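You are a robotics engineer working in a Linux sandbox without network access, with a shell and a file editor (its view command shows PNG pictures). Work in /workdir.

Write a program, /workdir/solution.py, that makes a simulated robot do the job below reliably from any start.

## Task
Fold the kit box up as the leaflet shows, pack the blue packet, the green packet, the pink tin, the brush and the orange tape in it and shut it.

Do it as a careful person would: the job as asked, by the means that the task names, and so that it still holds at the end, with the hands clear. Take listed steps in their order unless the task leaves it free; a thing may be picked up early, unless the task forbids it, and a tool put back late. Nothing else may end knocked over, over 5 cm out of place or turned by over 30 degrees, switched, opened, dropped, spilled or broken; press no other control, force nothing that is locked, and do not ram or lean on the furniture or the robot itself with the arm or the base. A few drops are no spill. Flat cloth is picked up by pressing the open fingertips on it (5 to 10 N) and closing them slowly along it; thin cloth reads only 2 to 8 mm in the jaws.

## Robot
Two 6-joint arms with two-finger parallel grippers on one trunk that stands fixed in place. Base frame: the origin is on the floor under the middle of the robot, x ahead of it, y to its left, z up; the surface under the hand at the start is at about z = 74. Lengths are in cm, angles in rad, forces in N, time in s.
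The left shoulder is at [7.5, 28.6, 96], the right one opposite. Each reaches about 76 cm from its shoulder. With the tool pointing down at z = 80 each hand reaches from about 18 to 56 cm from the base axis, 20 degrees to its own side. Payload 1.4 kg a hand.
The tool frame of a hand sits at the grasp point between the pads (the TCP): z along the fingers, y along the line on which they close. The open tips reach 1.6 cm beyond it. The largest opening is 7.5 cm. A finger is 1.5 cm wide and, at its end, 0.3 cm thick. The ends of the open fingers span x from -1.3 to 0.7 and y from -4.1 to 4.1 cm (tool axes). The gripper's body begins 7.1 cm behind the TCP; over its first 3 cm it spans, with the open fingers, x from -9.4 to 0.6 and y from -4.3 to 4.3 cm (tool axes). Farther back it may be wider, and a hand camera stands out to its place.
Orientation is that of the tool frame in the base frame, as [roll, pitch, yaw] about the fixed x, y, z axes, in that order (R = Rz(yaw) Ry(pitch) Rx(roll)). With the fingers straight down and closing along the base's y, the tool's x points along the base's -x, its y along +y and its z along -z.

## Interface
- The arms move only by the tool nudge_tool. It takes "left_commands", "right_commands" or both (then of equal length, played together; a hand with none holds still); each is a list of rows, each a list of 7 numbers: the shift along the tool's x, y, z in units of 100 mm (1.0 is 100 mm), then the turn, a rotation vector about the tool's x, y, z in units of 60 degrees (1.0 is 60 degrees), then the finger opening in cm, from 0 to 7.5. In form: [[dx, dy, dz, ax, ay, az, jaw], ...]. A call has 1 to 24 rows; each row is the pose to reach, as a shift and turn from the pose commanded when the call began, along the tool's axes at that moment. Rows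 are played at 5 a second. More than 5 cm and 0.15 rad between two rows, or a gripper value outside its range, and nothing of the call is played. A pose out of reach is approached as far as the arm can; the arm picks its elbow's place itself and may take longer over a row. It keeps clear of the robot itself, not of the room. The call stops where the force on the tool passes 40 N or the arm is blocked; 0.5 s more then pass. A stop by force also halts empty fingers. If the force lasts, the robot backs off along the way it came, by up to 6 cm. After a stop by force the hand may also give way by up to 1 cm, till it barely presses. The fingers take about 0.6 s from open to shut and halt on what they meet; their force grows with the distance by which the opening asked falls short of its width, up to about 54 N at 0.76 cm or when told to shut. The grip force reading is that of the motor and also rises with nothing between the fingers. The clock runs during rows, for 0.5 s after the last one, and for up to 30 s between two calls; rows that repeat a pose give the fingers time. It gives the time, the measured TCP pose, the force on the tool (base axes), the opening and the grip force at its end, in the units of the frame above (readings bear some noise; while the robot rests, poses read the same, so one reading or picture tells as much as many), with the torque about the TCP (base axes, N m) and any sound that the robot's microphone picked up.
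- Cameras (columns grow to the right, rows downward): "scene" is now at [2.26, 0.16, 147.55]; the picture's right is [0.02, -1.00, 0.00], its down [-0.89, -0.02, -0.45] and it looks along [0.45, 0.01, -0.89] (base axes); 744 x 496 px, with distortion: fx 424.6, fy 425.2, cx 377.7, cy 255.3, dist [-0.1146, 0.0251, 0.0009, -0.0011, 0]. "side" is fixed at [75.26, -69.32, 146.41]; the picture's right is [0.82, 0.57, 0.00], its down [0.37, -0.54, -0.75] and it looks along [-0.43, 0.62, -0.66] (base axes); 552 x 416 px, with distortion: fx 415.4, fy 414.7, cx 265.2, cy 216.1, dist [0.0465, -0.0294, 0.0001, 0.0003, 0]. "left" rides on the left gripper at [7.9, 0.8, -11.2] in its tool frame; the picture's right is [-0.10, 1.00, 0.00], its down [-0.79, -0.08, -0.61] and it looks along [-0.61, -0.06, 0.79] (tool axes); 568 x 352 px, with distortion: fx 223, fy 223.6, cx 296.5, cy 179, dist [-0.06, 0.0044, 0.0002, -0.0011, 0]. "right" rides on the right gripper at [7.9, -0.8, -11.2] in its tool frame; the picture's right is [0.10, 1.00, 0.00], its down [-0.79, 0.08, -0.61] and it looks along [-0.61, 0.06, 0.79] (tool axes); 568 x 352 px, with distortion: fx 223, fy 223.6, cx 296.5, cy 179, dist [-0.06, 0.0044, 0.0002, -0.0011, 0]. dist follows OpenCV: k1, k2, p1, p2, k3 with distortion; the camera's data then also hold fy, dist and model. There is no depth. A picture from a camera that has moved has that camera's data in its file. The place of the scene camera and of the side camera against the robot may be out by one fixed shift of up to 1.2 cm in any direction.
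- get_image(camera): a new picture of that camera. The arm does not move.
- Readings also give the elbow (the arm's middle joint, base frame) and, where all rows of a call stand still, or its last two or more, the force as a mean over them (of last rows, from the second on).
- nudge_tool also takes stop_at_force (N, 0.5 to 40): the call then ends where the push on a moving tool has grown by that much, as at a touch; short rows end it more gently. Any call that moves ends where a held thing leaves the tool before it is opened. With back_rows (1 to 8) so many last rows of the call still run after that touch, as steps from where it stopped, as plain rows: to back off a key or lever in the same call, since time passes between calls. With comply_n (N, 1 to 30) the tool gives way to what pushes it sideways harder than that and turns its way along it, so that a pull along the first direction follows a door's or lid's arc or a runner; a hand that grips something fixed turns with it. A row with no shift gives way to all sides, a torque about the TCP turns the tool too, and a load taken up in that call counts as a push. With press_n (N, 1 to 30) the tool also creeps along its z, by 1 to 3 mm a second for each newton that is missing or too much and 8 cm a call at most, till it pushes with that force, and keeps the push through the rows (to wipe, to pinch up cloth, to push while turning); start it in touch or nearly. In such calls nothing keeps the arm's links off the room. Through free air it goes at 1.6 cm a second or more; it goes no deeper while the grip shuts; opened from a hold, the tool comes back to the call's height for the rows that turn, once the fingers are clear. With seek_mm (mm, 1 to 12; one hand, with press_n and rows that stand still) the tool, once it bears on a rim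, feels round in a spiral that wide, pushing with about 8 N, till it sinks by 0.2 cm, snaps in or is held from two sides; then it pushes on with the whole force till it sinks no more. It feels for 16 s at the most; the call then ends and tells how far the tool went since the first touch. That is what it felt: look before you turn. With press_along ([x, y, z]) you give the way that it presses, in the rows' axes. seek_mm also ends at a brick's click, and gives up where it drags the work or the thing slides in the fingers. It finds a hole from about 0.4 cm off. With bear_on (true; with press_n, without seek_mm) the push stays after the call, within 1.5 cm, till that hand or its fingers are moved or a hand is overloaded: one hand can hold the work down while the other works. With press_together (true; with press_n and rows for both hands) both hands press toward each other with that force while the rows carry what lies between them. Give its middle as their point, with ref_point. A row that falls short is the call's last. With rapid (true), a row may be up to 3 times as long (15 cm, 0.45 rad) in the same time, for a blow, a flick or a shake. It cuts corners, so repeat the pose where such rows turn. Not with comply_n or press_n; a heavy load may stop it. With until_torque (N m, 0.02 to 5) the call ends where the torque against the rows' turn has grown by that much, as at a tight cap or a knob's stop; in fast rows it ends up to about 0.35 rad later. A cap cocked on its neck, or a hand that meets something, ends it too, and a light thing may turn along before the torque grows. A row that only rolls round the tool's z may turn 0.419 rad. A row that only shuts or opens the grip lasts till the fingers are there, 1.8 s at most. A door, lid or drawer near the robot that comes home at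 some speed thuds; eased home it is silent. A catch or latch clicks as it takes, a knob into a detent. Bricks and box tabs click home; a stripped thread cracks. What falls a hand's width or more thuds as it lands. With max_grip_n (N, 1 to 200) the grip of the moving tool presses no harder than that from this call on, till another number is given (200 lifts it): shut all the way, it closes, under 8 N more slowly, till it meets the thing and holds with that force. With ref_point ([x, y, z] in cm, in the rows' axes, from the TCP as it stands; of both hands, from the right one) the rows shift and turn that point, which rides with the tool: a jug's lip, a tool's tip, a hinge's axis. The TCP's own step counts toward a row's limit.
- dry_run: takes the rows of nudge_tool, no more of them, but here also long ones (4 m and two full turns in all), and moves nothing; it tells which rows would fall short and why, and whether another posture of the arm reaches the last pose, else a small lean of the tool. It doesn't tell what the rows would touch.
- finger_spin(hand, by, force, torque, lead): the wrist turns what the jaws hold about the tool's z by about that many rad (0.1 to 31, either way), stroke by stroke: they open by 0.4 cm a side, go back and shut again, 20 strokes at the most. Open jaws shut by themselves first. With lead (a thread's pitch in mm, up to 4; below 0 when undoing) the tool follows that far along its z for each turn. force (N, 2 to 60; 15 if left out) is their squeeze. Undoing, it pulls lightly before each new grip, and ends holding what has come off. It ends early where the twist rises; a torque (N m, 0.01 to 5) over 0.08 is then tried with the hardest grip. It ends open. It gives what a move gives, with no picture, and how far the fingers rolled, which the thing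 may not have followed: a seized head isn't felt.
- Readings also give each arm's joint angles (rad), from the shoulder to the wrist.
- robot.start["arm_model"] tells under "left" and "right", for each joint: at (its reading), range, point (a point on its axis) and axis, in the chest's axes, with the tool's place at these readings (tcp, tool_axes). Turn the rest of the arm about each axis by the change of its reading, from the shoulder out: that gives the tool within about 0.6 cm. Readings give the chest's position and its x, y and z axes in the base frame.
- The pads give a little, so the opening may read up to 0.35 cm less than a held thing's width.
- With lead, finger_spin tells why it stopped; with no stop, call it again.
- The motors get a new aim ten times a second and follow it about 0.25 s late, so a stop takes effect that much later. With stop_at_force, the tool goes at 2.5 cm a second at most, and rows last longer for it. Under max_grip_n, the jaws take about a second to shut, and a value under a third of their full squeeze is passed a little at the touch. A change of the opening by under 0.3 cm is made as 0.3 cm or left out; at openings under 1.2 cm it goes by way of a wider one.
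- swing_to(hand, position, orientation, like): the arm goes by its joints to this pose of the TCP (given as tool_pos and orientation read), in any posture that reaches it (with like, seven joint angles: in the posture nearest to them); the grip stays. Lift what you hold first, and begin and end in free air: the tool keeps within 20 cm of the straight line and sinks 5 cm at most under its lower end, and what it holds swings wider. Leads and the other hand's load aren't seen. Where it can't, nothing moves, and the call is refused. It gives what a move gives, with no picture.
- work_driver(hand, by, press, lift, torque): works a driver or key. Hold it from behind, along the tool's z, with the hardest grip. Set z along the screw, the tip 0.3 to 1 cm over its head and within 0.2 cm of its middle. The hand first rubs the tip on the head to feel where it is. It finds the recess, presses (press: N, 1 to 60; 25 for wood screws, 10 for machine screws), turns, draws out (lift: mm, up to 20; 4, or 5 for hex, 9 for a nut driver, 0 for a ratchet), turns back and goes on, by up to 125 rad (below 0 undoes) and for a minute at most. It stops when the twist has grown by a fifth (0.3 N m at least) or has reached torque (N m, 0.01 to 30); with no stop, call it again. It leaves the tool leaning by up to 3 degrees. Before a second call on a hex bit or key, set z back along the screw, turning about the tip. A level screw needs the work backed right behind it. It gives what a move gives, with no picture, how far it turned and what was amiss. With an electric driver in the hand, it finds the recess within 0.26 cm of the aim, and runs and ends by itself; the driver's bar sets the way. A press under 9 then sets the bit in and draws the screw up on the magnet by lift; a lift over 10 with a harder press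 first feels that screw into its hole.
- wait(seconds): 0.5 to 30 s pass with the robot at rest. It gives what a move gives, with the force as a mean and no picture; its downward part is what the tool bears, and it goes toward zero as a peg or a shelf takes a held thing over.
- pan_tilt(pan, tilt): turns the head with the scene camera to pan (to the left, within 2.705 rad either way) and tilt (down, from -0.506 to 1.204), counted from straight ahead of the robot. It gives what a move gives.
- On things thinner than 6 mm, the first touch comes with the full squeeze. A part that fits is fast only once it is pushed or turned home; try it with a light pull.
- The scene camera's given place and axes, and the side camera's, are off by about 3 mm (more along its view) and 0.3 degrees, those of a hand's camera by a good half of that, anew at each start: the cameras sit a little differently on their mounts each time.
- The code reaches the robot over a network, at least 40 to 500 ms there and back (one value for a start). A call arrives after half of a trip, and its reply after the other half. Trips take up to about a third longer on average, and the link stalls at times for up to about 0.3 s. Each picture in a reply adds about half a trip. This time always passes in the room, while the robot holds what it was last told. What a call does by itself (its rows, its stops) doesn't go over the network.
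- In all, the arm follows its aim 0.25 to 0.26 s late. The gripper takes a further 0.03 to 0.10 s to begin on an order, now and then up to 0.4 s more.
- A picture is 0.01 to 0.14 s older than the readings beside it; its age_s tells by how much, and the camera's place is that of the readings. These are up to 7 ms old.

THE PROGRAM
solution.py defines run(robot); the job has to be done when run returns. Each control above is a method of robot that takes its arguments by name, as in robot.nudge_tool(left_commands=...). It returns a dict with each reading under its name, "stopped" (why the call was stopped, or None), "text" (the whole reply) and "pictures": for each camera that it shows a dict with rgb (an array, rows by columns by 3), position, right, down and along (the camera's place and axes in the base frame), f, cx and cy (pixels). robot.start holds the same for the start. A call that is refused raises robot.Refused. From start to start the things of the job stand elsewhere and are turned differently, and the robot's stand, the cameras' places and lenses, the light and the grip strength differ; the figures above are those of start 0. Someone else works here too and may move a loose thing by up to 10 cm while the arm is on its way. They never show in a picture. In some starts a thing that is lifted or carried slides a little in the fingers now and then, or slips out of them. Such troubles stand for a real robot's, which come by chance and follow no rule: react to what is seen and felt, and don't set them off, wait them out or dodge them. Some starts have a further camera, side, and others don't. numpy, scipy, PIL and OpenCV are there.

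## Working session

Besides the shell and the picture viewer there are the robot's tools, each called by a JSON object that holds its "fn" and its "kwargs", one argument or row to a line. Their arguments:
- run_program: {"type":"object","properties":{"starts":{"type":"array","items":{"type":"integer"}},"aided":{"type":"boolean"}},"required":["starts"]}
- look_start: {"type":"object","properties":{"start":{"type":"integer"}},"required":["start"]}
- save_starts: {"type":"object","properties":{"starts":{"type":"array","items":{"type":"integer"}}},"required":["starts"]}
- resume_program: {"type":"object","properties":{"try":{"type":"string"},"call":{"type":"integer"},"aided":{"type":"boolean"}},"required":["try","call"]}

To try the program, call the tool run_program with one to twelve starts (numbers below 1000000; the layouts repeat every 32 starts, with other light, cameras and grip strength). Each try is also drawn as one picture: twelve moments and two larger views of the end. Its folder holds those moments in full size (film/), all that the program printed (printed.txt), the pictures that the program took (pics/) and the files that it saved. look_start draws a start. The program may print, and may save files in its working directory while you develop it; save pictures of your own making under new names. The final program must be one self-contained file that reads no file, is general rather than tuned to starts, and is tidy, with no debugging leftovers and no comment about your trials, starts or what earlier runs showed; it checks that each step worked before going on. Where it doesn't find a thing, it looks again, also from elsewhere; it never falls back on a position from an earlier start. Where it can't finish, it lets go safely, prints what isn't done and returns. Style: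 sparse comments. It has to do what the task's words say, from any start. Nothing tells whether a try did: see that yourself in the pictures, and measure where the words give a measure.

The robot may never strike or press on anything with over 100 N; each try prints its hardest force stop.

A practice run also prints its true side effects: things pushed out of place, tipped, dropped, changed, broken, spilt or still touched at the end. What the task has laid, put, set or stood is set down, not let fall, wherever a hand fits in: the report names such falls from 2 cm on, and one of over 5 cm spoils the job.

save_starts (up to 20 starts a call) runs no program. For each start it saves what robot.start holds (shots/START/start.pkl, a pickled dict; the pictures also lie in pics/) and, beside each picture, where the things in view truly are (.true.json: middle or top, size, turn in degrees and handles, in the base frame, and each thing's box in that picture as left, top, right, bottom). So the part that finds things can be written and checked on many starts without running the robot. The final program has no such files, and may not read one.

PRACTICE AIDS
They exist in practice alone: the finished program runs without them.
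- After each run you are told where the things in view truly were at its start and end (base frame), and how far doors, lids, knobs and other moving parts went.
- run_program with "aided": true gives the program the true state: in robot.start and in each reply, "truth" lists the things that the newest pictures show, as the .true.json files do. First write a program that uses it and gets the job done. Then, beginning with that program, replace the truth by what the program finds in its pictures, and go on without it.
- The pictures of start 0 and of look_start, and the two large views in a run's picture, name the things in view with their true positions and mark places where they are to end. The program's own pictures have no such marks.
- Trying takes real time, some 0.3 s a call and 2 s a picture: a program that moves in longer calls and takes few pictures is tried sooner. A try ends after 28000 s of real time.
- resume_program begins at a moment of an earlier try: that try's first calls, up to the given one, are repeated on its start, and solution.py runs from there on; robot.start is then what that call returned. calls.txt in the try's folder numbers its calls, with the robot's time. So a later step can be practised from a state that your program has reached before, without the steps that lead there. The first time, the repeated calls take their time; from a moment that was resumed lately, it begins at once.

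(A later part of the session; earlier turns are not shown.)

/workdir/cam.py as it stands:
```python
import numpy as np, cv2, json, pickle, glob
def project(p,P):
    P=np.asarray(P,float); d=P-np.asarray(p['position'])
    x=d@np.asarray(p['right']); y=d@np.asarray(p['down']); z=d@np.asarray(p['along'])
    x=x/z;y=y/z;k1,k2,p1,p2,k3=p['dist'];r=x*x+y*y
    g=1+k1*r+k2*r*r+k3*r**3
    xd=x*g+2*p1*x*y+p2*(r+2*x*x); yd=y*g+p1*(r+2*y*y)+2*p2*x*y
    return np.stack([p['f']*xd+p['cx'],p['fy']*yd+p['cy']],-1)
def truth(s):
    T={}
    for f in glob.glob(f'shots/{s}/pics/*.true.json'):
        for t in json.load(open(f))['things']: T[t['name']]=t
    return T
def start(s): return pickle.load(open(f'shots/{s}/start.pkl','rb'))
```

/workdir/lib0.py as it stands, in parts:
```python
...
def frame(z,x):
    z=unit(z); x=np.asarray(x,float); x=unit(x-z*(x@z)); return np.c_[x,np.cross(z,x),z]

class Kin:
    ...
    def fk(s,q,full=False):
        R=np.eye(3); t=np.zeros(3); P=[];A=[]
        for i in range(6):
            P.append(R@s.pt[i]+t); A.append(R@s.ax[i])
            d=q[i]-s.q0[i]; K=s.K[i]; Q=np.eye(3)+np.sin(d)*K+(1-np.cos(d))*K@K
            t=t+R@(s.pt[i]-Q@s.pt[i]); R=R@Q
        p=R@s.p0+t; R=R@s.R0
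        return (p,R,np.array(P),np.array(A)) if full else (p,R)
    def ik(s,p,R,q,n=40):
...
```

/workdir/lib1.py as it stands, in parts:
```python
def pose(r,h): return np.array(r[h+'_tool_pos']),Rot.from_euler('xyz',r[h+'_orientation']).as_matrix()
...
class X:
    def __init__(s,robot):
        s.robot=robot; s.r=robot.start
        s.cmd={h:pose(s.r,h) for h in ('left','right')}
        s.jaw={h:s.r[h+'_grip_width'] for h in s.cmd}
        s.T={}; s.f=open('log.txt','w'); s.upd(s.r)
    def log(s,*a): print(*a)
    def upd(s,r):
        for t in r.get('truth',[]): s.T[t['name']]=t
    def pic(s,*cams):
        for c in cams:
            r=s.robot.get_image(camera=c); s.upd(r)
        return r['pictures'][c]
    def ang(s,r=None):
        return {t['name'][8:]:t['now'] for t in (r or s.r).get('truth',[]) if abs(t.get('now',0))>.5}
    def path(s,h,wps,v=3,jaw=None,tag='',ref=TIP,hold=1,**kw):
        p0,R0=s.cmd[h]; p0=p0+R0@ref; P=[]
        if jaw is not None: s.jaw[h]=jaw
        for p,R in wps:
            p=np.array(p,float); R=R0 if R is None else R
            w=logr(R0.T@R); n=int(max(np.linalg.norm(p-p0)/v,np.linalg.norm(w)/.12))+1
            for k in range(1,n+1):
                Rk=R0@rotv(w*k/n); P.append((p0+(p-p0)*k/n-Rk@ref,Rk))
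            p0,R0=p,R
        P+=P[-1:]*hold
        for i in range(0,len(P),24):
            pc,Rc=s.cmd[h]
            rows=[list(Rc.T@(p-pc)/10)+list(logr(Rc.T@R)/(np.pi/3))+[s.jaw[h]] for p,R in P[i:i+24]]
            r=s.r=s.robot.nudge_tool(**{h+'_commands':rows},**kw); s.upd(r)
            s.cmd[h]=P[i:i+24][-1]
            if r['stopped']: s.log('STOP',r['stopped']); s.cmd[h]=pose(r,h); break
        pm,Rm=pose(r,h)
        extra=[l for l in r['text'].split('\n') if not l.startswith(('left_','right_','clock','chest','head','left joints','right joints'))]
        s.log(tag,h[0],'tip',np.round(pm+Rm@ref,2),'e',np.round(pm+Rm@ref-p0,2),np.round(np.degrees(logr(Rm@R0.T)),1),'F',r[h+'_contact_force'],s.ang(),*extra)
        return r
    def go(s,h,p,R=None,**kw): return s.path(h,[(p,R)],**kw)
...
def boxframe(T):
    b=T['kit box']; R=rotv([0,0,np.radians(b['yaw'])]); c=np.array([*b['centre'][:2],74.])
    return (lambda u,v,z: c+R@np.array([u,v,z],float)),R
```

View /workdir/v/a.png

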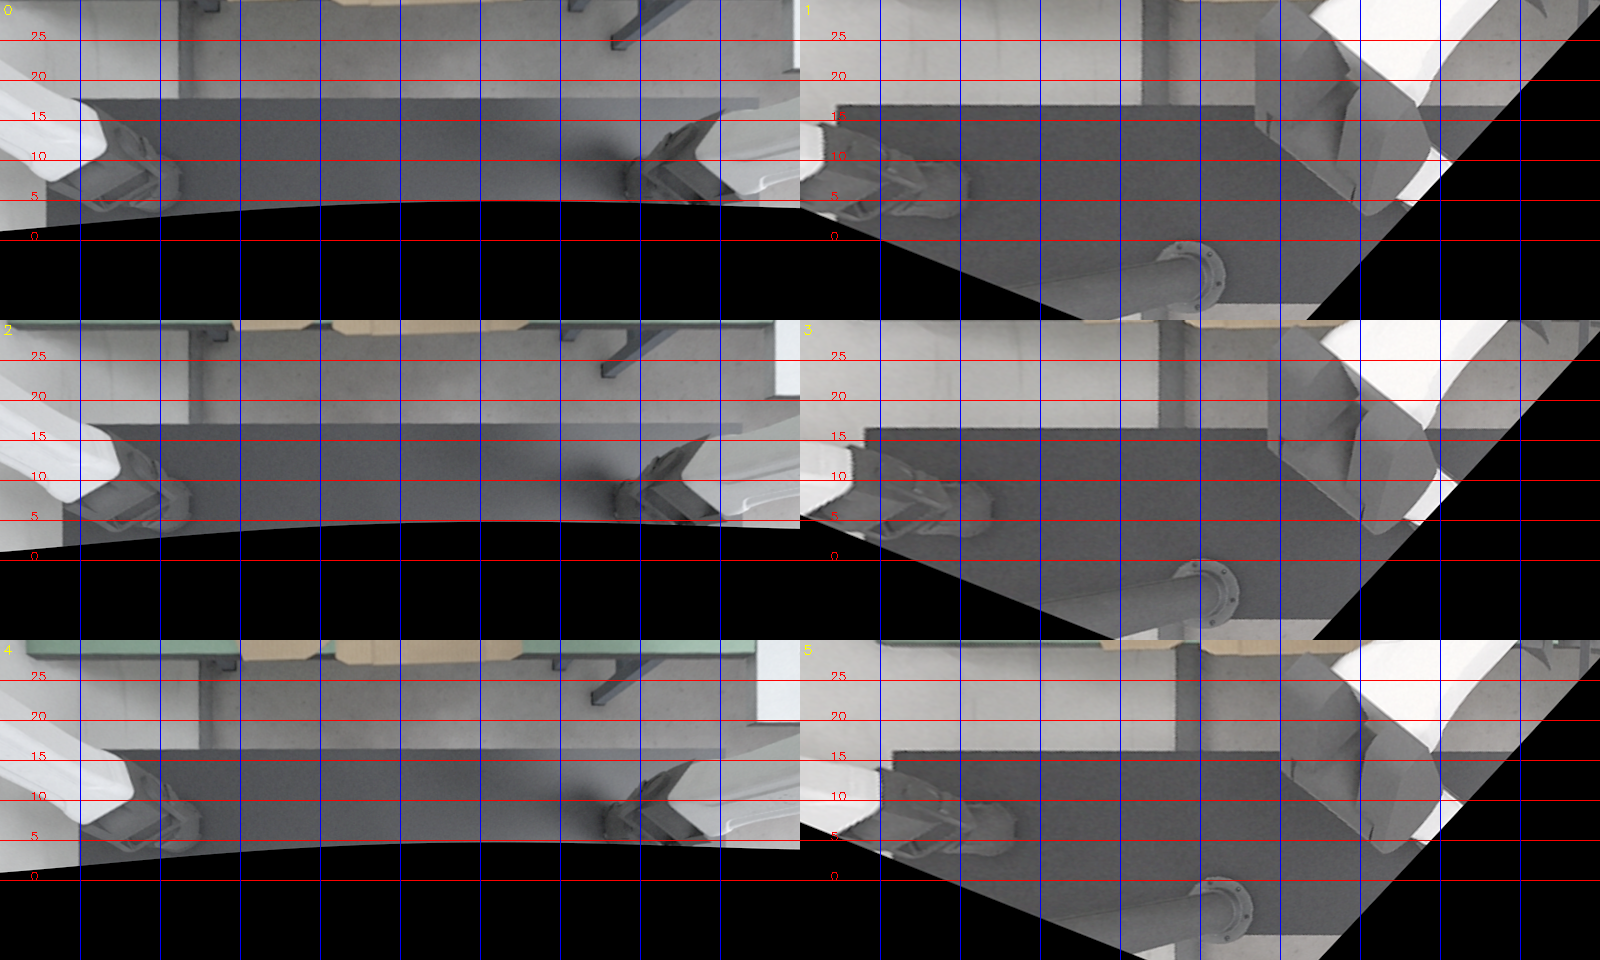

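View /workdir/v/b.png

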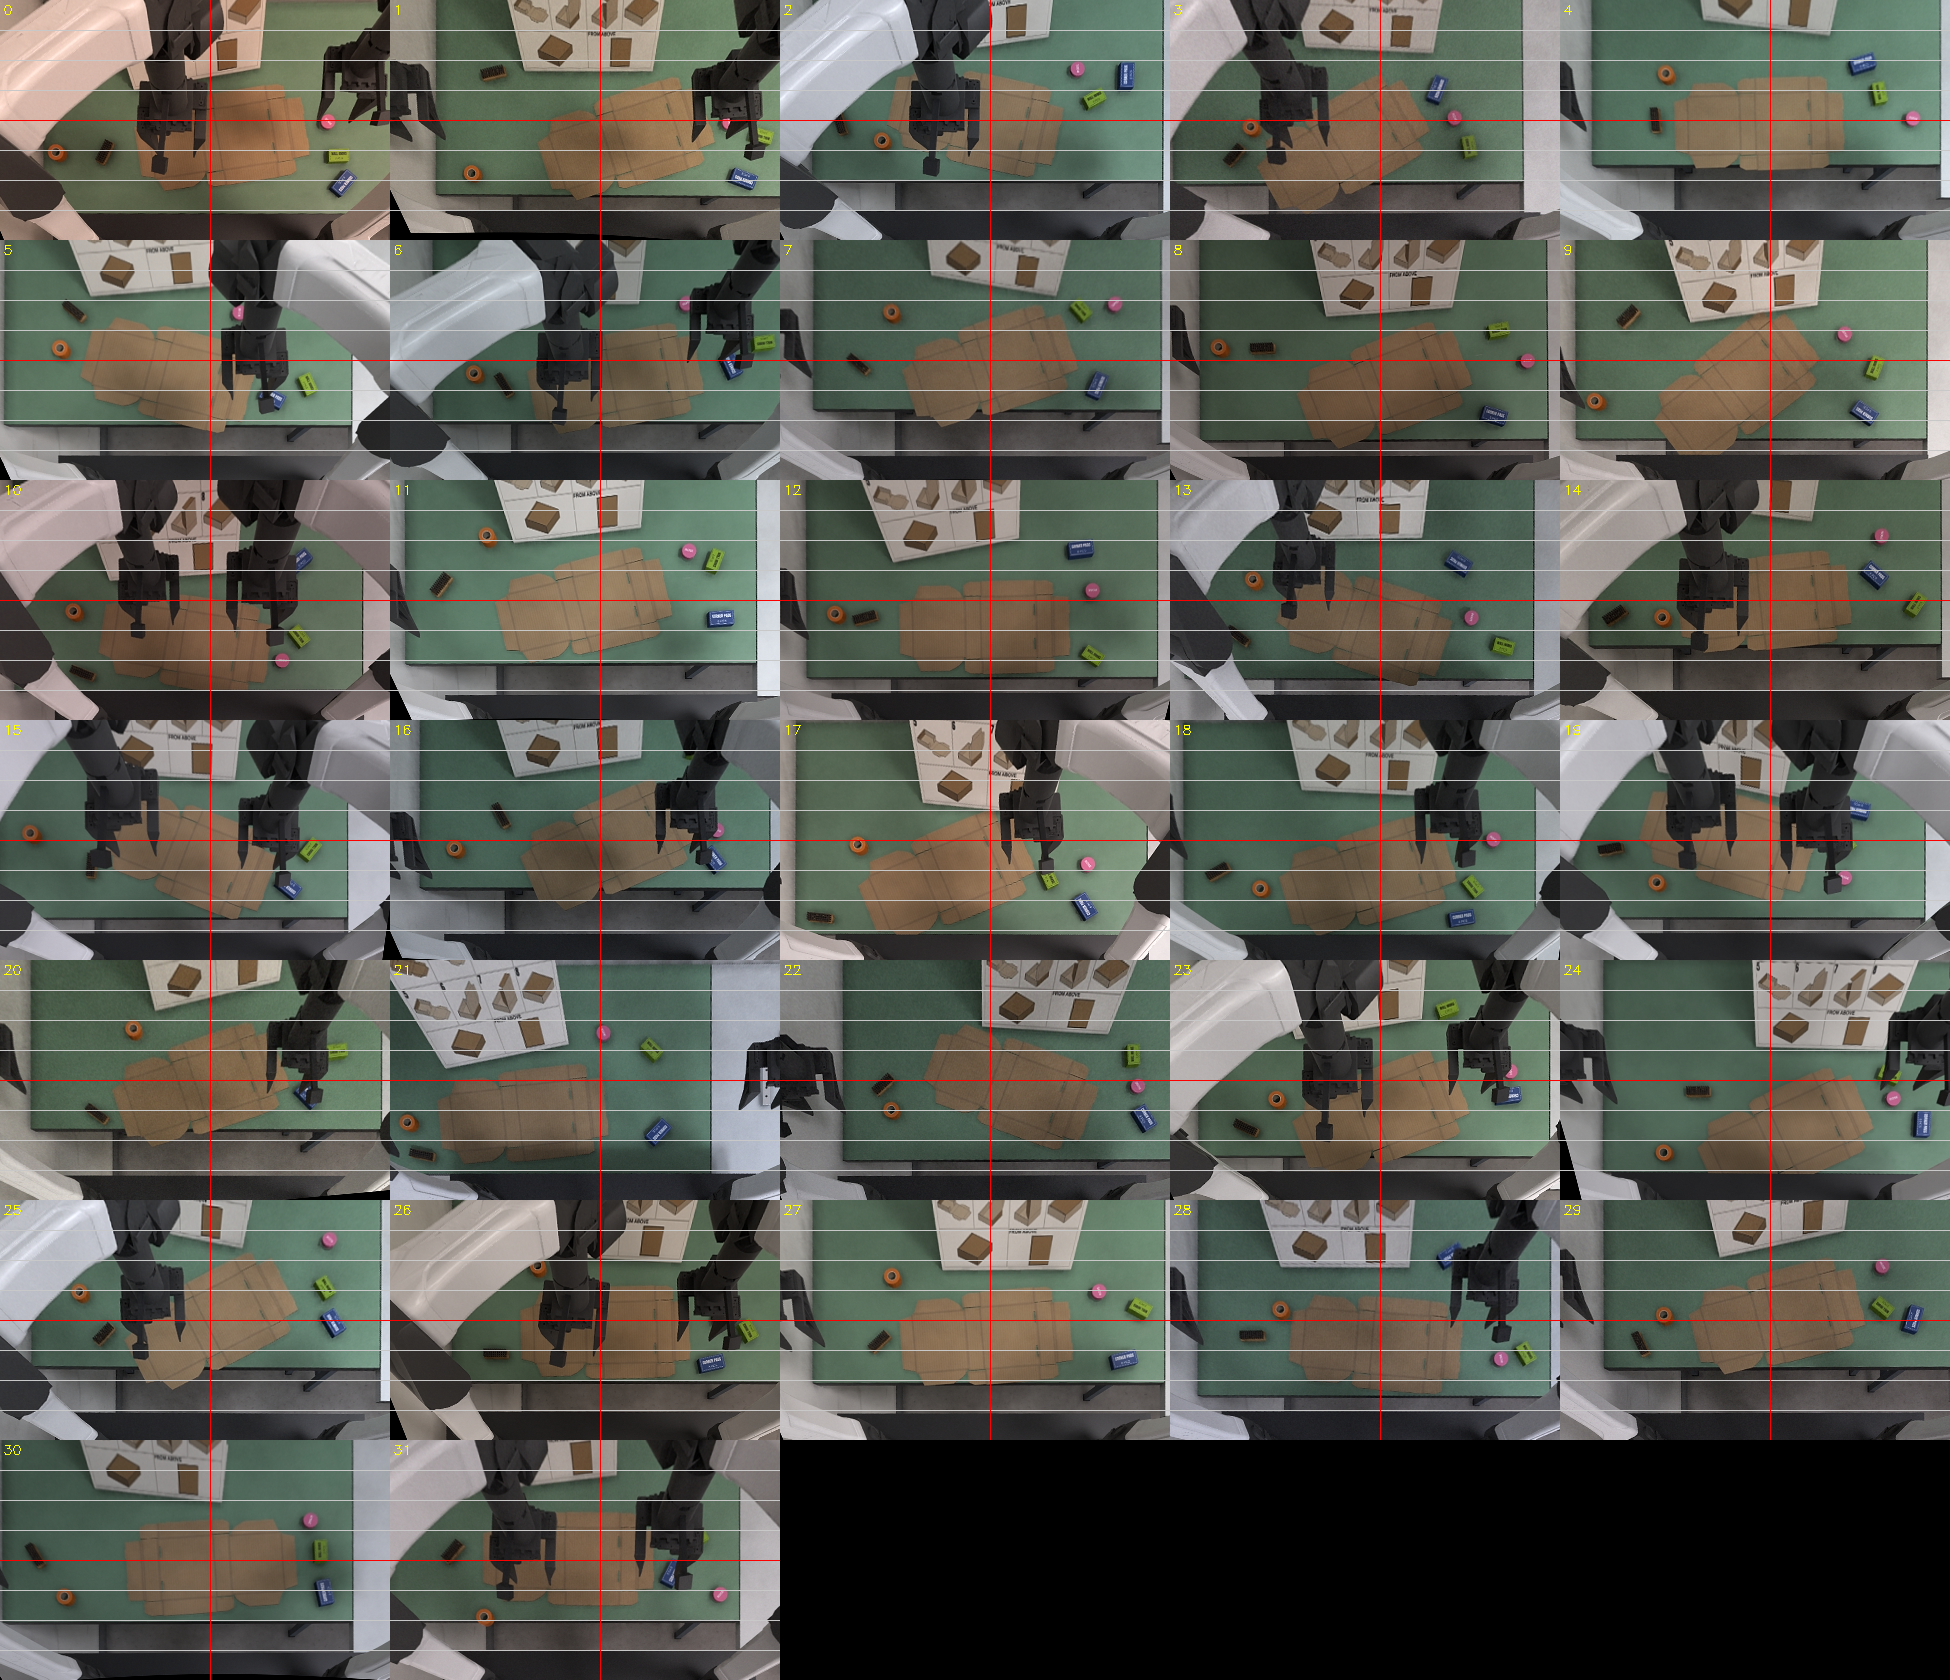

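```bash
cd /workdir; python3 - <<'E'
s=open('lib1.py').read()
s=s.replace("s.f=open('log.txt','w'); s.upd(s.r)","s.D=[]; s.upd(s.r)")
s=s.replace("            s.cmd[h]=P[i:i+24][-1]\n","            s.cmd[h]=P[i:i+24][-1]\n            s.D.append((dict(s.cmd),{k:v for k,v in r.items() if k!='pictures'})); pickle.dump(s.D,open('data.pkl','wb'))\n")
s="import pickle\n"+s
open('lib1.py','w').write(s)
E
cat > e2.py <<'E'
def run(robot):
    x=X(robot); B,Rb=boxframe(x.T)
    RL=frame([.35,-.5,-.8],[-1,0,0])
    x.go('left',B(-1,4,12),RL,jaw=0)
    for z in (3,0,-2,-4): x.go('left',B(-1+.35*min(z+1,0),4-.35*min(z+1,0),z),v=.7,tag=f'z{z}')
    RR=frame([.3,.3,-.9],[-.3,-1,0])
    x.go('right',B(-18,-3,12),RR,jaw=0)
    for z in (3,0,-1.5): x.go('right',B(-17.5,-3,z),v=.7,tag=f'z{z}')
    x.pic('right','scene','side')
    for u in (-15.5,-14,-13): x.go('right',B(u,-3,-1.2),v=.5,tag=f'u{u}')
    x.pic('right','scene','side')
    for u,z in ((-13,.5),(-13,1.5),(-12.5,2.5),(-11.5,3.3),(-9.5,3.3),(-7,3.3)):
        x.go('right',B(u,-3,z),v=.5,tag=f'{u},{z}')
        x.pic('right')
    x.go('right',B(-16,-3,6))
    x.pic('right','scene','side')
    print(x.ang(robot.wait(seconds=10)))
E
cat lib0.py lib1.py e2.py > solution.py
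```

```text
(no output)
```

{"fn": "run_program", "kwargs": {
  "starts": [11],
  "aided": true
}}

```text
start 11: the program ran to its end; ended at 50 s after 35 calls; force stops 0; side effects: wj kit is still touched; picture: runs/005_start11/film.png
truly, at the start (base frame, cm): kit box middle [49.5, -1.9, 74.1], turned 13.0 degrees; blue packet middle [43.0, -38.9, 74.9], turned -87.0 degrees; kit box inside top [49.4, -1.8, 74.3], turned 13.0 degrees; green packet middle [61.7, -36.9, 74.9], turned 159.0 degrees; pink tin middle [64.7, -28.5, 74.8], turned -102.0 degrees; brush middle [54.5, 52.0, 74.9], turned 142.0 degrees; orange tape middle [69.8, 36.7, 74.9], turned -47.0 degrees; kit box lid flap middle [41.7, 30.9, 74.1], turned to 0.0 degrees (shut 90.0, open 0.0); kit box left lid wing middle [32.7, 18.0, 74.1], turned to 0.0 degrees (shut 90.0, open 0.0); kit box lid middle [44.2, 20.4, 74.1], turned to 0.0 degrees (shut 90.0, open 0.0); kit box right lid wing middle [55.5, 23.4, 74.1], turned to 0.0 degrees (shut 90.0, open 0.0); kit box left front ear middle [39.8, -16.3, 74.1], turned to -0.0 degrees (shut 90.0, open 0.0)
truly, at the end (base frame, cm): kit box middle [50.1, -2.9, 74.1], turned 13.0 degrees; blue packet middle [43.0, -38.9, 74.9], turned -87.0 degrees; kit box inside top [50.1, -2.7, 74.3], turned 13.0 degrees; green packet middle [61.7, -36.9, 74.9], turned 159.0 degrees; pink tin middle [64.7, -28.5, 74.8], turned -102.0 degrees; brush middle [54.5, 52.0, 74.9], turned 142.0 degrees; orange tape middle [69.8, 36.7, 74.9], turned -47.0 degrees; kit box back wall middle [47.4, 8.5, 74.1], turned to 0.0 degrees (shut 90.0, open 0.0); kit box left side middle [37.7, -5.8, 74.2], turned to 0.0 degrees (shut 90.0,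 open 0.0); kit box left front ear middle [40.4, -17.3, 74.2], turned to -0.0 degrees (shut 90.0, open 0.0); kit box left back ear middle [35.1, 5.5, 74.2], turned to 0.1 degrees (shut 90.0, open 0.0); kit box right side middle [62.5, 0.0, 74.2], turned to 0.1 degrees (shut 90.0, open 0.0); kit box right back ear middle [59.8, 11.4, 74.2], turned to 0.1 degrees (shut 90.0, open 0.0); kit box front wall middle [52.8, -14.3, 74.2], turned to 0.0 degrees (shut 90.0, open 0.0); kit box lid middle [44.9, 19.4, 74.1], turned to -0.0 degrees (shut 90.0, open 0.0); kit box wall top middle [53.4, -17.1, 74.2], turned to -0.0 degrees (shut 90.0, open 0.0)
truly, parts that move: kit box lid flap turns from 90 (shut) to 0 (open) degrees: 0 at the start, 0 to 0 on the way, 0 at the end; kit box left lid wing turns from 90 (shut) to 0 (open) degrees: 0 at the start, 0 to 0 on the way, 0 at the end; kit box lid turns from 90 (shut) to 0 (open) degrees: 0 at the start, 0 to 0 on the way, -0 at the end; kit box right lid wing turns from 90 (shut) to 0 (open) degrees: 0 at the start, 0 to 0 on the way, 0 at the end; kit box left front ear turns from 90 (shut) to 0 (open) degrees: -0 at the start, -0 to -0 on the way, -0 at the end; kit box back wall turns from 90 (shut) to 0 (open) degrees: -0 at the start, -0 to -0 on the way, 0 at the end; kit box left back ear turns from 90 (shut) to 0 (open) degrees: 0 at the start, 0 to 0.1 on the way, 0.1 at the end; kit box left side turns from 90 (shut) to 0 (open) degrees: 0 at the start, 0 to 0 on the way, 0 at the end
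 l tip [47.22  2.38 86.06] e [-0.41  0.61  0.06] [ 0.9  0.1 -0.2] F [-2.8, 1.9, 1.1] {}
z3 l tip [48.18  1.81 78.27] e [0.55 0.04 1.27] [-0.1 -1.5 -0. ] F [0.6, 0.2, 0.8] {}
z0 l tip [48.17  1.74 75.08] e [ 0.55 -0.04  1.08] [ 0.1 -1.2 -0.1] F [0.0, 0.3, 1.3] {}
z-2 l tip [48.59  1.27 74.7 ] e [ 1.38 -0.76  2.7 ] [-1.8 -3.1 -0.4] F [0.0, -0.8, 2.9] {}
z-4 l tip [48.88  0.93 74.55] e [ 2.51 -1.63  4.55] [-5.1 -5.1 -0.9] F [-2.1, 3.0, 10.1] {}
 r tip [31.93 -9.21 85.76] e [-0.7  -0.33 -0.24] [-0.2  1.3 -0.5] F [-1.5, -0.9, 1.5] {}
z3 r tip [33.18 -8.36 77.58] e [0.05 0.4  0.58] [ 0.6 -0.2  0. ] F [0.5, 1.3, 0.5] {}
z0 r tip [33.3  -8.36 74.53] e [0.18 0.4  0.53] [ 0.5 -0.3 -0.1] F [-0.2, 0.4, 0.3] {}
z-1.5 r tip [33.29 -8.36 73.95] e [0.17 0.4  1.45] [ 0.6 -0.3 -0.1] F [-5.1, -2.2, 16.5] {}
u-15.5 r tip [33.37 -8.4  73.93] e [-1.7  -0.09  1.13] [-0.4  2.4 -0.3] F [-10.5, -4.3, 20.0] {}
u-14 r tip [33.44 -8.4  73.96] e [-3.09 -0.43  1.16] [-0.9  5.5 -0.3] F [-12.5, -4.9, 24.9] {}
u-13 r tip [33.48 -8.38 73.93] e [-4.03 -0.64  1.13] [-1.3  7.5 -0.3] F [-12.7, -5.9, 25.1] {}
-13,0.5 r tip [33.51 -8.4  74.01] e [-4.   -0.65 -0.49] [-1.2  7.6 -0. ] F [-9.7, -1.7, 12.2] {}
-13,1.5 r tip [36.52 -8.1  74.9 ] e [-0.98 -0.35 -0.6 ] [-0.4  1.9 -0.2] F [-0.4, 0.4, -0.1] {}
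-12.5,2.5 r tip [37.11 -7.85 75.39] e [-0.88 -0.21 -1.11] [-0.4  1.5  0.1] F [-0.8, 0.0, -1.7] {}
-11.5,3.3 r tip [38.19 -7.42 76.32] e [-0.78 -0.01 -0.98] [-0.3  1.2 -0.2] F [0.1, 0.0, -1.4] {}
-9.5,3.3 r tip [40.65 -6.82 77.76] e [-0.27  0.14  0.46] [ 0.5 -0.7 -0.2] F [-2.2, -1.6, 0.1] {}
-7,3.3 r tip [43.07 -6.42 77.82] e [-0.28 -0.02  0.52] [ 0.1 -1.  -0.4] F [-2.1, -1.6, 0.9] {}
 r tip [34.48 -8.43 79.64] e [-0.11 -0.01 -0.36] [-0.3  0.8  0.6] F [1.4, 1.3, 0.0] {}
{}
```

```bash
cd /workdir; ls runs/005_start11; python3 - <<'E'
from cam import *
exec(open('lib0.py').read()); exec(open('lib1.py').read())
np.set_printoptions(precision=3,suppress=True,linewidth=170)
D=pickle.load(open('runs/005_start11/data.pkl','rb')); st=start(11)
for h in ('left','right'):
    k=Kin(st['arm_model'][h],np.array(st['chest position'])); A=[];Bq=[]
    for cmd,r in D:
        q=np.array(r[h+'_joint angles'])[k.J]; p,R,P,Ax=k.fk(q,True); pm,Rm=pose(r,h)
        qc,e=k.ik(*cmd[h],q); qm,e=k.ik(pm,Rm,q)
        tau=np.cross(Ax,(p-P)/100)@np.array(r[h+'_contact_force'])+Ax@np.array(r[h+'_wrist_torque'])
        if len(A)==0 or abs(q-ql).max()>.003: print(h[0],'fk',p-pm,'dq',np.degrees(qm-qc).round(2),'tau',tau.round(2))
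        ql=q; A.append(qm-qc);Bq.append(tau)
    A=np.array(A);Bq=np.array(Bq); print((A*Bq).sum(0)/(A*A).sum(0))
E
```

```text
calls.txt
data.pkl
film
film.png
pics
printed.txt
solution.py
l fk [-0.003  0.025 -0.048] dq [-0.25 -0.98  0.87  0.88  0.43 -0.84] tau [-0.02 -0.2   0.71  0.62 -0.08 -0.06]
l fk [-0.047 -0.071 -0.005] dq [-0.15 -1.57 -0.25  0.57  0.37 -0.5 ] tau [-0.25 -0.42 -0.37 -0.14  0.05  0.01]
l fk [ 0.052 -0.036  0.053] dq [-0.04 -1.26 -0.52  0.91  0.46 -0.46] tau [-0.09 -0.56 -0.29 -0.07 -0.04 -0.01]
l fk [ 0.023  0.02  -0.035] dq [-0.04 -2.69 -0.79 -0.01 -0.54 -0.19] tau [ 0.37 -1.4  -0.9  -0.32 -0.24  0.06]
l fk [ 0.036 -0.034  0.057] dq [-0.47 -3.91 -1.25 -1.72 -2.88  0.44] tau [-0.67 -4.17 -1.63 -0.51 -0.54  0.18]
l fk [ 0.01   0.045 -0.013] dq [-0.49 -3.86 -1.16 -2.07 -3.03  0.43] tau [-1.19 -4.43 -1.88 -0.63 -0.46  0.16]
[73.708 64.786 84.097 13.866 11.078 17.431]
r fk [-0.014 -0.036 -0.041] dq [-0.02  0.01 -0.01  0.    0.   -0.02] tau [ 0.05  0.05 -0.07 -0.11  0.01 -0.03]
r fk [ 0.042  0.007 -0.01 ] dq [ 0.06 -0.44  0.68  0.83 -0.41  0.84] tau [ 0.05 -0.28  0.19  0.33 -0.04  0.08]
r fk [ 0.021 -0.008 -0.036] dq [ 0.32 -0.86 -0.46  0.74 -0.13  0.39] tau [ 0.2  -0.32 -0.59 -0.27 -0.11  0.04]
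r fk [ 0.038  0.013 -0.009] dq [ 0.27 -0.74 -0.53  0.67  0.02  0.43] tau [ 0.12 -0.09 -0.08 -0.02 -0.02  0.02]
r fk [0.046 0.021 0.043] dq [ 0.23 -2.88 -0.54  2.73 -0.06  0.43] tau [ 0.48 -4.13 -1.02  0.12 -0.01  0.06]
r fk [0.048 0.03  0.026] dq [ 1.16 -3.55  0.82  4.73 -0.6   1.82] tau [ 1.02 -4.13  0.75  1.42 -0.25  0.28]
r fk [ 0.059  0.002 -0.012] dq [ 1.3  -4.24  1.04  7.87 -1.99  2.55] tau [ 1.23 -5.32  0.68  1.91 -0.45  0.43]
r fk [ 0.045 -0.016  0.007] dq [ 1.49 -4.5   1.19  9.77 -2.71  3.02] tau [ 1.03 -5.21  1.08  2.34 -0.38  0.42]
r fk [ 0.002 -0.042 -0.027] dq [ 1.31 -1.46  1.52  6.44 -3.04  2.64] tau [ 1.55 -2.09  1.43  1.65 -0.73  0.4 ]
r fk [ 0.008 -0.018 -0.02 ] dq [ 0.1   0.29  0.7   0.77 -0.69  0.59] tau [ 0.2   0.06  0.06  0.03 -0.12  0.05]
r fk [ 0.044  0.042 -0.02 ] dq [ 0.29  1.23  0.97 -0.79 -0.47  0.43] tau [ 0.18  0.72  0.66  0.26 -0.13  0.05]
r fk [-0.026 -0.076 -0.047] dq [ 0.55  1.1   0.77 -0.78 -0.1   0.82] tau [-0.04  0.5   0.3   0.07  0.01  0.02]
r fk [ 0.001  0.005 -0.007] dq [ 0.45 -1.34  1.21 -0.77  0.27  0.56] tau [-0.09  0.4   1.04  0.61  0.03  0.11]
r fk [0.063 0.07  0.029] dq [ 0.45 -1.58  1.6  -0.93  0.75  0.6 ] tau [-0.12  0.04  0.75  0.51  0.12  0.05]
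r fk [0.085 0.028 0.045] dq [-0.13  0.79 -0.35  0.33 -0.57 -0.57] tau [ 0.13 -0.24 -0.72 -0.4  -0.09 -0.08]
[46.477 62.446 41.774 13.331 11.61   8.261]
```

```bash
cd /workdir; python3 - <<'E'
from cam import *
acc=[];S=25
for s in [4,11,12,22,27,29,8,7,30,21,28]:
    d=start(s);T=truth(s);b=T['kit box'];a=np.radians(b['yaw']);p=d['pictures']['scene']
    v,u=np.meshgrid(np.arange(-23,39,1/S),np.arange(-17.5,17.5,1/S))
    P=np.stack([b['centre'][0]+np.cos(a)*u-np.sin(a)*v,b['centre'][1]+np.sin(a)*u+np.cos(a)*v,74.3+0*u],-1)
    m=project(p,P).astype(np.float32)
    im=cv2.remap(p['rgb'][...,::-1].astype(np.float32),m[...,0],m[...,1],cv2.INTER_CUBIC)
    im=im/np.median(im[300:600,400:800].reshape(-1,3),0)*[90,125,165]
    acc.append(im.astype(np.float32))
def ft(im): 
    f=np.clip((im[...,2]-im[...,1])/(im.sum(-1)+20)*10,0,.9); return cv2.GaussianBlur(f,(0,0),4).astype(np.float32)
out=[]
for im in acc:
    W=np.eye(2,3,dtype=np.float32)
    _,W=cv2.findTransformECC(ft(acc[1]),ft(im),W,cv2.MOTION_EUCLIDEAN,(3,60,1e-5))
    out.append((im,W)); print(W.round(3).ravel())
Wm=np.mean([W for _,W in out],0); Wi=np.vstack([cv2.invertAffineTransform(Wm),[0,0,1]])
M=np.median([cv2.warpAffine(im,(W@Wi).astype(np.float32),im.shape[1::-1],flags=cv2.WARP_INVERSE_MAP|cv2.INTER_CUBIC) for im,W in out],0)
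np.save('v/blank.npy',M)
g=M.mean(-1)
def mins(pr,o):
    from scipy.signal import find_peaks
    pr=pr-cv2.GaussianBlur(pr[None],(0,0),15)[0]
    return [round(o+i/S,2) for i in find_peaks(-pr,height=1.5)[0]]
def edges(pr,o):
    t=(np.percentile(pr,3)+np.percentile(pr,70))/2
    return [round(o+(i+.5)/S,2) for i in np.nonzero((pr[1:]>t)!=(pr[:-1]>t))[0]]
f=M[...,2]-M[...,1]
U=lambda u:int((u+17.5)*S); V=lambda v:int((v+23)*S)
print('v creases',mins(g[U(-3):U(3)].mean(0),-23)); print('v creases side',mins(g[U(11):U(13)].mean(0),-23),mins(g[U(-13):U(-11)].mean(0),-23))
print('u creases',mins(g[:,V(-5):V(5)].mean(1),-17.5),mins(g[:,V(20):V(28)].mean(1),-17.5),mins(g[:,V(-13):V(-10)].mean(1),-17.5),mins(g[:,V(10):V(13)].mean(1),-17.5))
for u in (0,5.7,8.8,11,12,13,13.5,14,14.5): print('u',u,edges((f[U(u-.1):U(u+.1)]+f[U(-u-.1):U(-u+.1)]).mean(0),-23))
for v in (-19.5,-17,-15,-14,-13,-12,0,12,13,14,15,16,17,18,19,20,25,29,30,31,32,33,35,35.5): print('v',v,edges(f[:,V(v-.1):V(v+.1)].mean(1),-17.5))
im=M.clip(0,255).astype(np.uint8)
for v in range(-20,39,5): cv2.line(im,(V(v),0),(V(v),15),(0,0,255),1); cv2.putText(im,str(v),(V(v),28),0,.5,(0,0,255))
cv2.imwrite('v/a.png',im)
E
```

```text
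[ 1.000e+00 -1.200e-02  3.940e+00  1.200e-02  1.000e+00  1.729e+01]
[ 1. -0.  0.  0.  1. -0.]
[ 1.000e+00 -3.000e-03  3.118e+01  3.000e-03  1.000e+00  8.658e+00]
[ 1.000e+00 -1.000e-02 -5.982e+00  1.000e-02  1.000e+00 -2.006e+01]
[ 1.0000e+00 -1.2000e-02 -1.2199e+01  1.2000e-02  1.0000e+00 -3.6090e+00]
[ 1.0000e+00 -2.0000e-03  1.8059e+01  2.0000e-03  1.0000e+00  1.0497e+01]
[ 1.0000e+00  5.0000e-03  2.1263e+01 -5.0000e-03  1.0000e+00 -4.8120e+00]
[ 1.0000e+00 -7.0000e-03 -2.1890e+00  7.0000e-03  1.0000e+00 -2.2041e+01]
[ 1.0000e+00 -1.2000e-02  2.7996e+01  1.2000e-02  1.0000e+00 -2.7061e+01]
[ 1.0000e+00 -5.0000e-03 -9.9200e+00  5.0000e-03  1.0000e+00 -1.4648e+01]
[ 1.0000e+00 -1.0000e-03  1.8030e+01  1.0000e-03  1.0000e+00  2.2276e+01]
v creases [np.float64(-22.84), np.float64(-20.2), np.float64(-15.0), np.float64(-14.24), np.float64(-9.28), np.float64(2.2), np.float64(6.08), np.float64(9.24), np.float64(14.28), np.float64(16.32), np.float64(31.68), np.float64(31.8), np.float64(36.4)]
v creases side [np.float64(-22.88), np.float64(-15.24), np.float64(-11.12), np.float64(-8.8), np.float64(2.04), np.float64(5.88), np.float64(8.92), np.float64(15.04), np.float64(15.16), np.float64(30.84), np.float64(38.4), np.float64(38.48)] [np.float64(-22.84), np.float64(-15.2), np.float64(-8.88), np.float64(-8.72), np.float64(-7.48), np.float64(-6.0), np.float64(-3.72), np.float64(-2.96), np.float64(-1.44), np.float64(-0.72), np.float64(0.08), np.float64(0.88), np.float64(1.64), np.float64(3.2), np.float64(4.76), np.float64(6.32), np.float64(7.12), np.float64(8.88), np.float64(10.68), np.float64(11.48), np.float64(12.96), np.float64(14.96), np.float64(20.36), np.float64(21.12), np.float64(21.88), np.float64(22.68), np.float64(23.44), np.float64(24.2), np.float64(25.0), np.float64(25.76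), np.float64(30.52), np.float64(30.68), np.float64(38.24), np.float64(38.44), np.float64(38.6)]
u creases [np.float64(-17.26), np.float64(-17.06), np.float64(-15.3), np.float64(-10.18), np.float64(10.18), np.float64(15.82)] [np.float64(-17.46), np.float64(-14.1), np.float64(-9.7), np.float64(9.82), np.float64(14.58)] [np.float64(-17.34), np.float64(-17.06), np.float64(-16.9), np.float64(-15.1), np.float64(-10.22), np.float64(10.58), np.float64(15.62)] [np.float64(-17.14), np.float64(-17.06), np.float64(-15.22), np.float64(-10.22), np.float64(-10.06), np.float64(10.58), np.float64(15.62), np.float64(17.1)]
u 0 [np.float64(-19.9), np.float64(36.1)]
u 5.7 [np.float64(-20.22), np.float64(-8.62), np.float64(-8.3), np.float64(36.06)]Traceback (most recent call last):
  File "<stdin>", line 33, in <module>
ValueError: operands could not be broadcast together with shapes (5,1550) (4,1550) 
```

View /workdir/v/a.png

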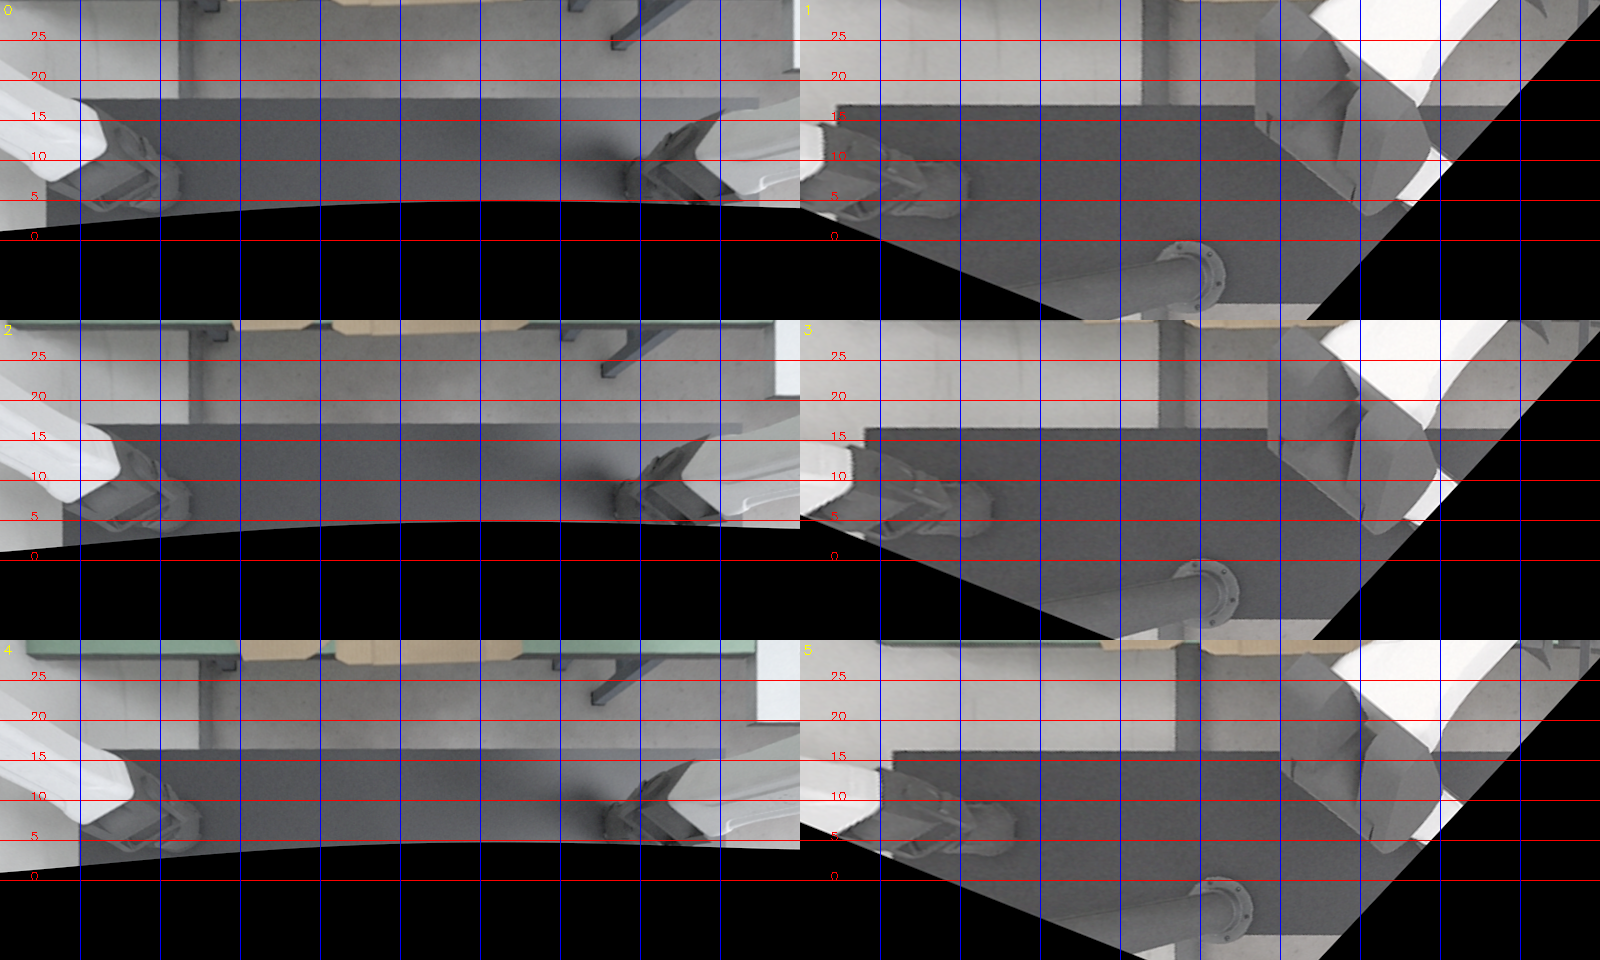

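```bash
cd /workdir; python3 - <<'E'
from cam import *
M=np.load('v/blank.npy');S=25
def edges(pr,o):
    t=(np.percentile(pr,3)+np.percentile(pr,90))/2
    return [round(float(o+(i+.5)/S),2) for i in np.nonzero((pr[1:]>t)!=(pr[:-1]>t))[0]]
f=M[...,2]-M[...,1]
U=lambda u:int((u+17.5)*S); V=lambda v:int((v+23)*S)
for u in (0,5.7,8.8,11,12,13,13.5,14,14.5): print('u',u,edges(f[U(u)]+f[U(-u)],-23))
for v in (-20.05,-19.5,-17,-15,-14,-13,-12,-8.5,0,12,13,14,15,16,17,18,19,20,25,29,30,31,32,33,35,35.5): print('v',v,edges(f[:,V(v-.05):V(v+.05)].mean(1),-17.5))
im=M.clip(0,255).astype(np.uint8)
for v in range(-20,39,5): cv2.line(im,(V(v),0),(V(v),15),(0,0,255),1); cv2.putText(im,str(v),(V(v),28),0,.5,(0,0,255))
cv2.imwrite('v/a.png',im)
E
```

```text
u 0 [-19.86, 36.1]
u 5.7 [-20.22, -8.62, -8.3, 36.06]
u 8.8 [-19.9, 33.42]
u 11 [-14.78, 14.74, 15.46, 30.7]
u 12 [-14.86, 14.78, 16.26, 30.26]
u 13 [-14.86, 14.82, 17.62, 30.02]
u 13.5 [-14.86, 14.82, 18.5, 29.7, 29.78, 29.82]
u 14 [-14.74, 14.74, 19.42, 29.42]
u 14.5 [-14.14, 14.26, 38.5]
v -20.05 [-17.44, -17.4, -17.08, -17.04, -17.0, -9.12, -8.16, -8.12, -7.88, -7.76, -3.2, -1.72, -1.68, -1.12, -0.72, 3.96, 7.96, 17.36]
v -19.5 [-9.4, 9.8]
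v -17 [-9.72, 10.0]
v -15 [-9.76, 10.0]
v -14 [-14.4, 14.76]
v -13 [-14.96, 15.16]
v -12 [-15.04, 15.28]
v -8.5 [-15.16, -6.92, -4.08, 4.2, 4.28, 4.68, 7.12, 7.16, 7.2, 15.4]
v 0 [-15.2, 15.4]
v 12 [-15.12, 15.24]
v 13 [-15.08, 15.16]
v 14 [-14.64, 14.8]
v 15 [-17.44, -17.4, -9.88, 10.12]
v 16 [-11.6, 11.76]
v 17 [-12.48, -12.4, -12.32, 12.64]
v 18 [-13.04, 13.24]
v 19 [-13.64, -13.6, -13.56, 13.8]
v 20 [-14.36, -14.24, -14.08, 14.24]
v 25 [-14.16, 14.2]
v 29 [-17.08, -17.0, -14.08, 14.2]
v 30 [-13.2, -13.0, -12.72, 13.04]
v 31 [-17.2, -17.12, -16.88, -16.8, -15.44, -15.32, -15.0, -14.8, -14.6, -14.48, -10.2, 10.44]
v 32 [-17.32, -17.0, -16.92, -16.8, -16.68, -16.44, -15.96, -15.88, -15.04, -14.76, -14.4, -14.36, -9.32, 9.6]
v 33 [-17.12, -16.68, -16.4, -15.88, -15.24, -15.04, -8.88, 9.16]
v 35 [-17.12, -17.0, -16.92, -16.88, -16.44, -16.2, -15.96, -15.84, -15.44, -14.72, -14.6, -14.24, -13.88, -12.96, -8.24, 8.6]
v 35.5 [-17.12, -16.68, -16.36, -15.84, -15.72, -15.48, -15.24, -14.4, -14.08, -12.76, -8.12, 8.44]
```

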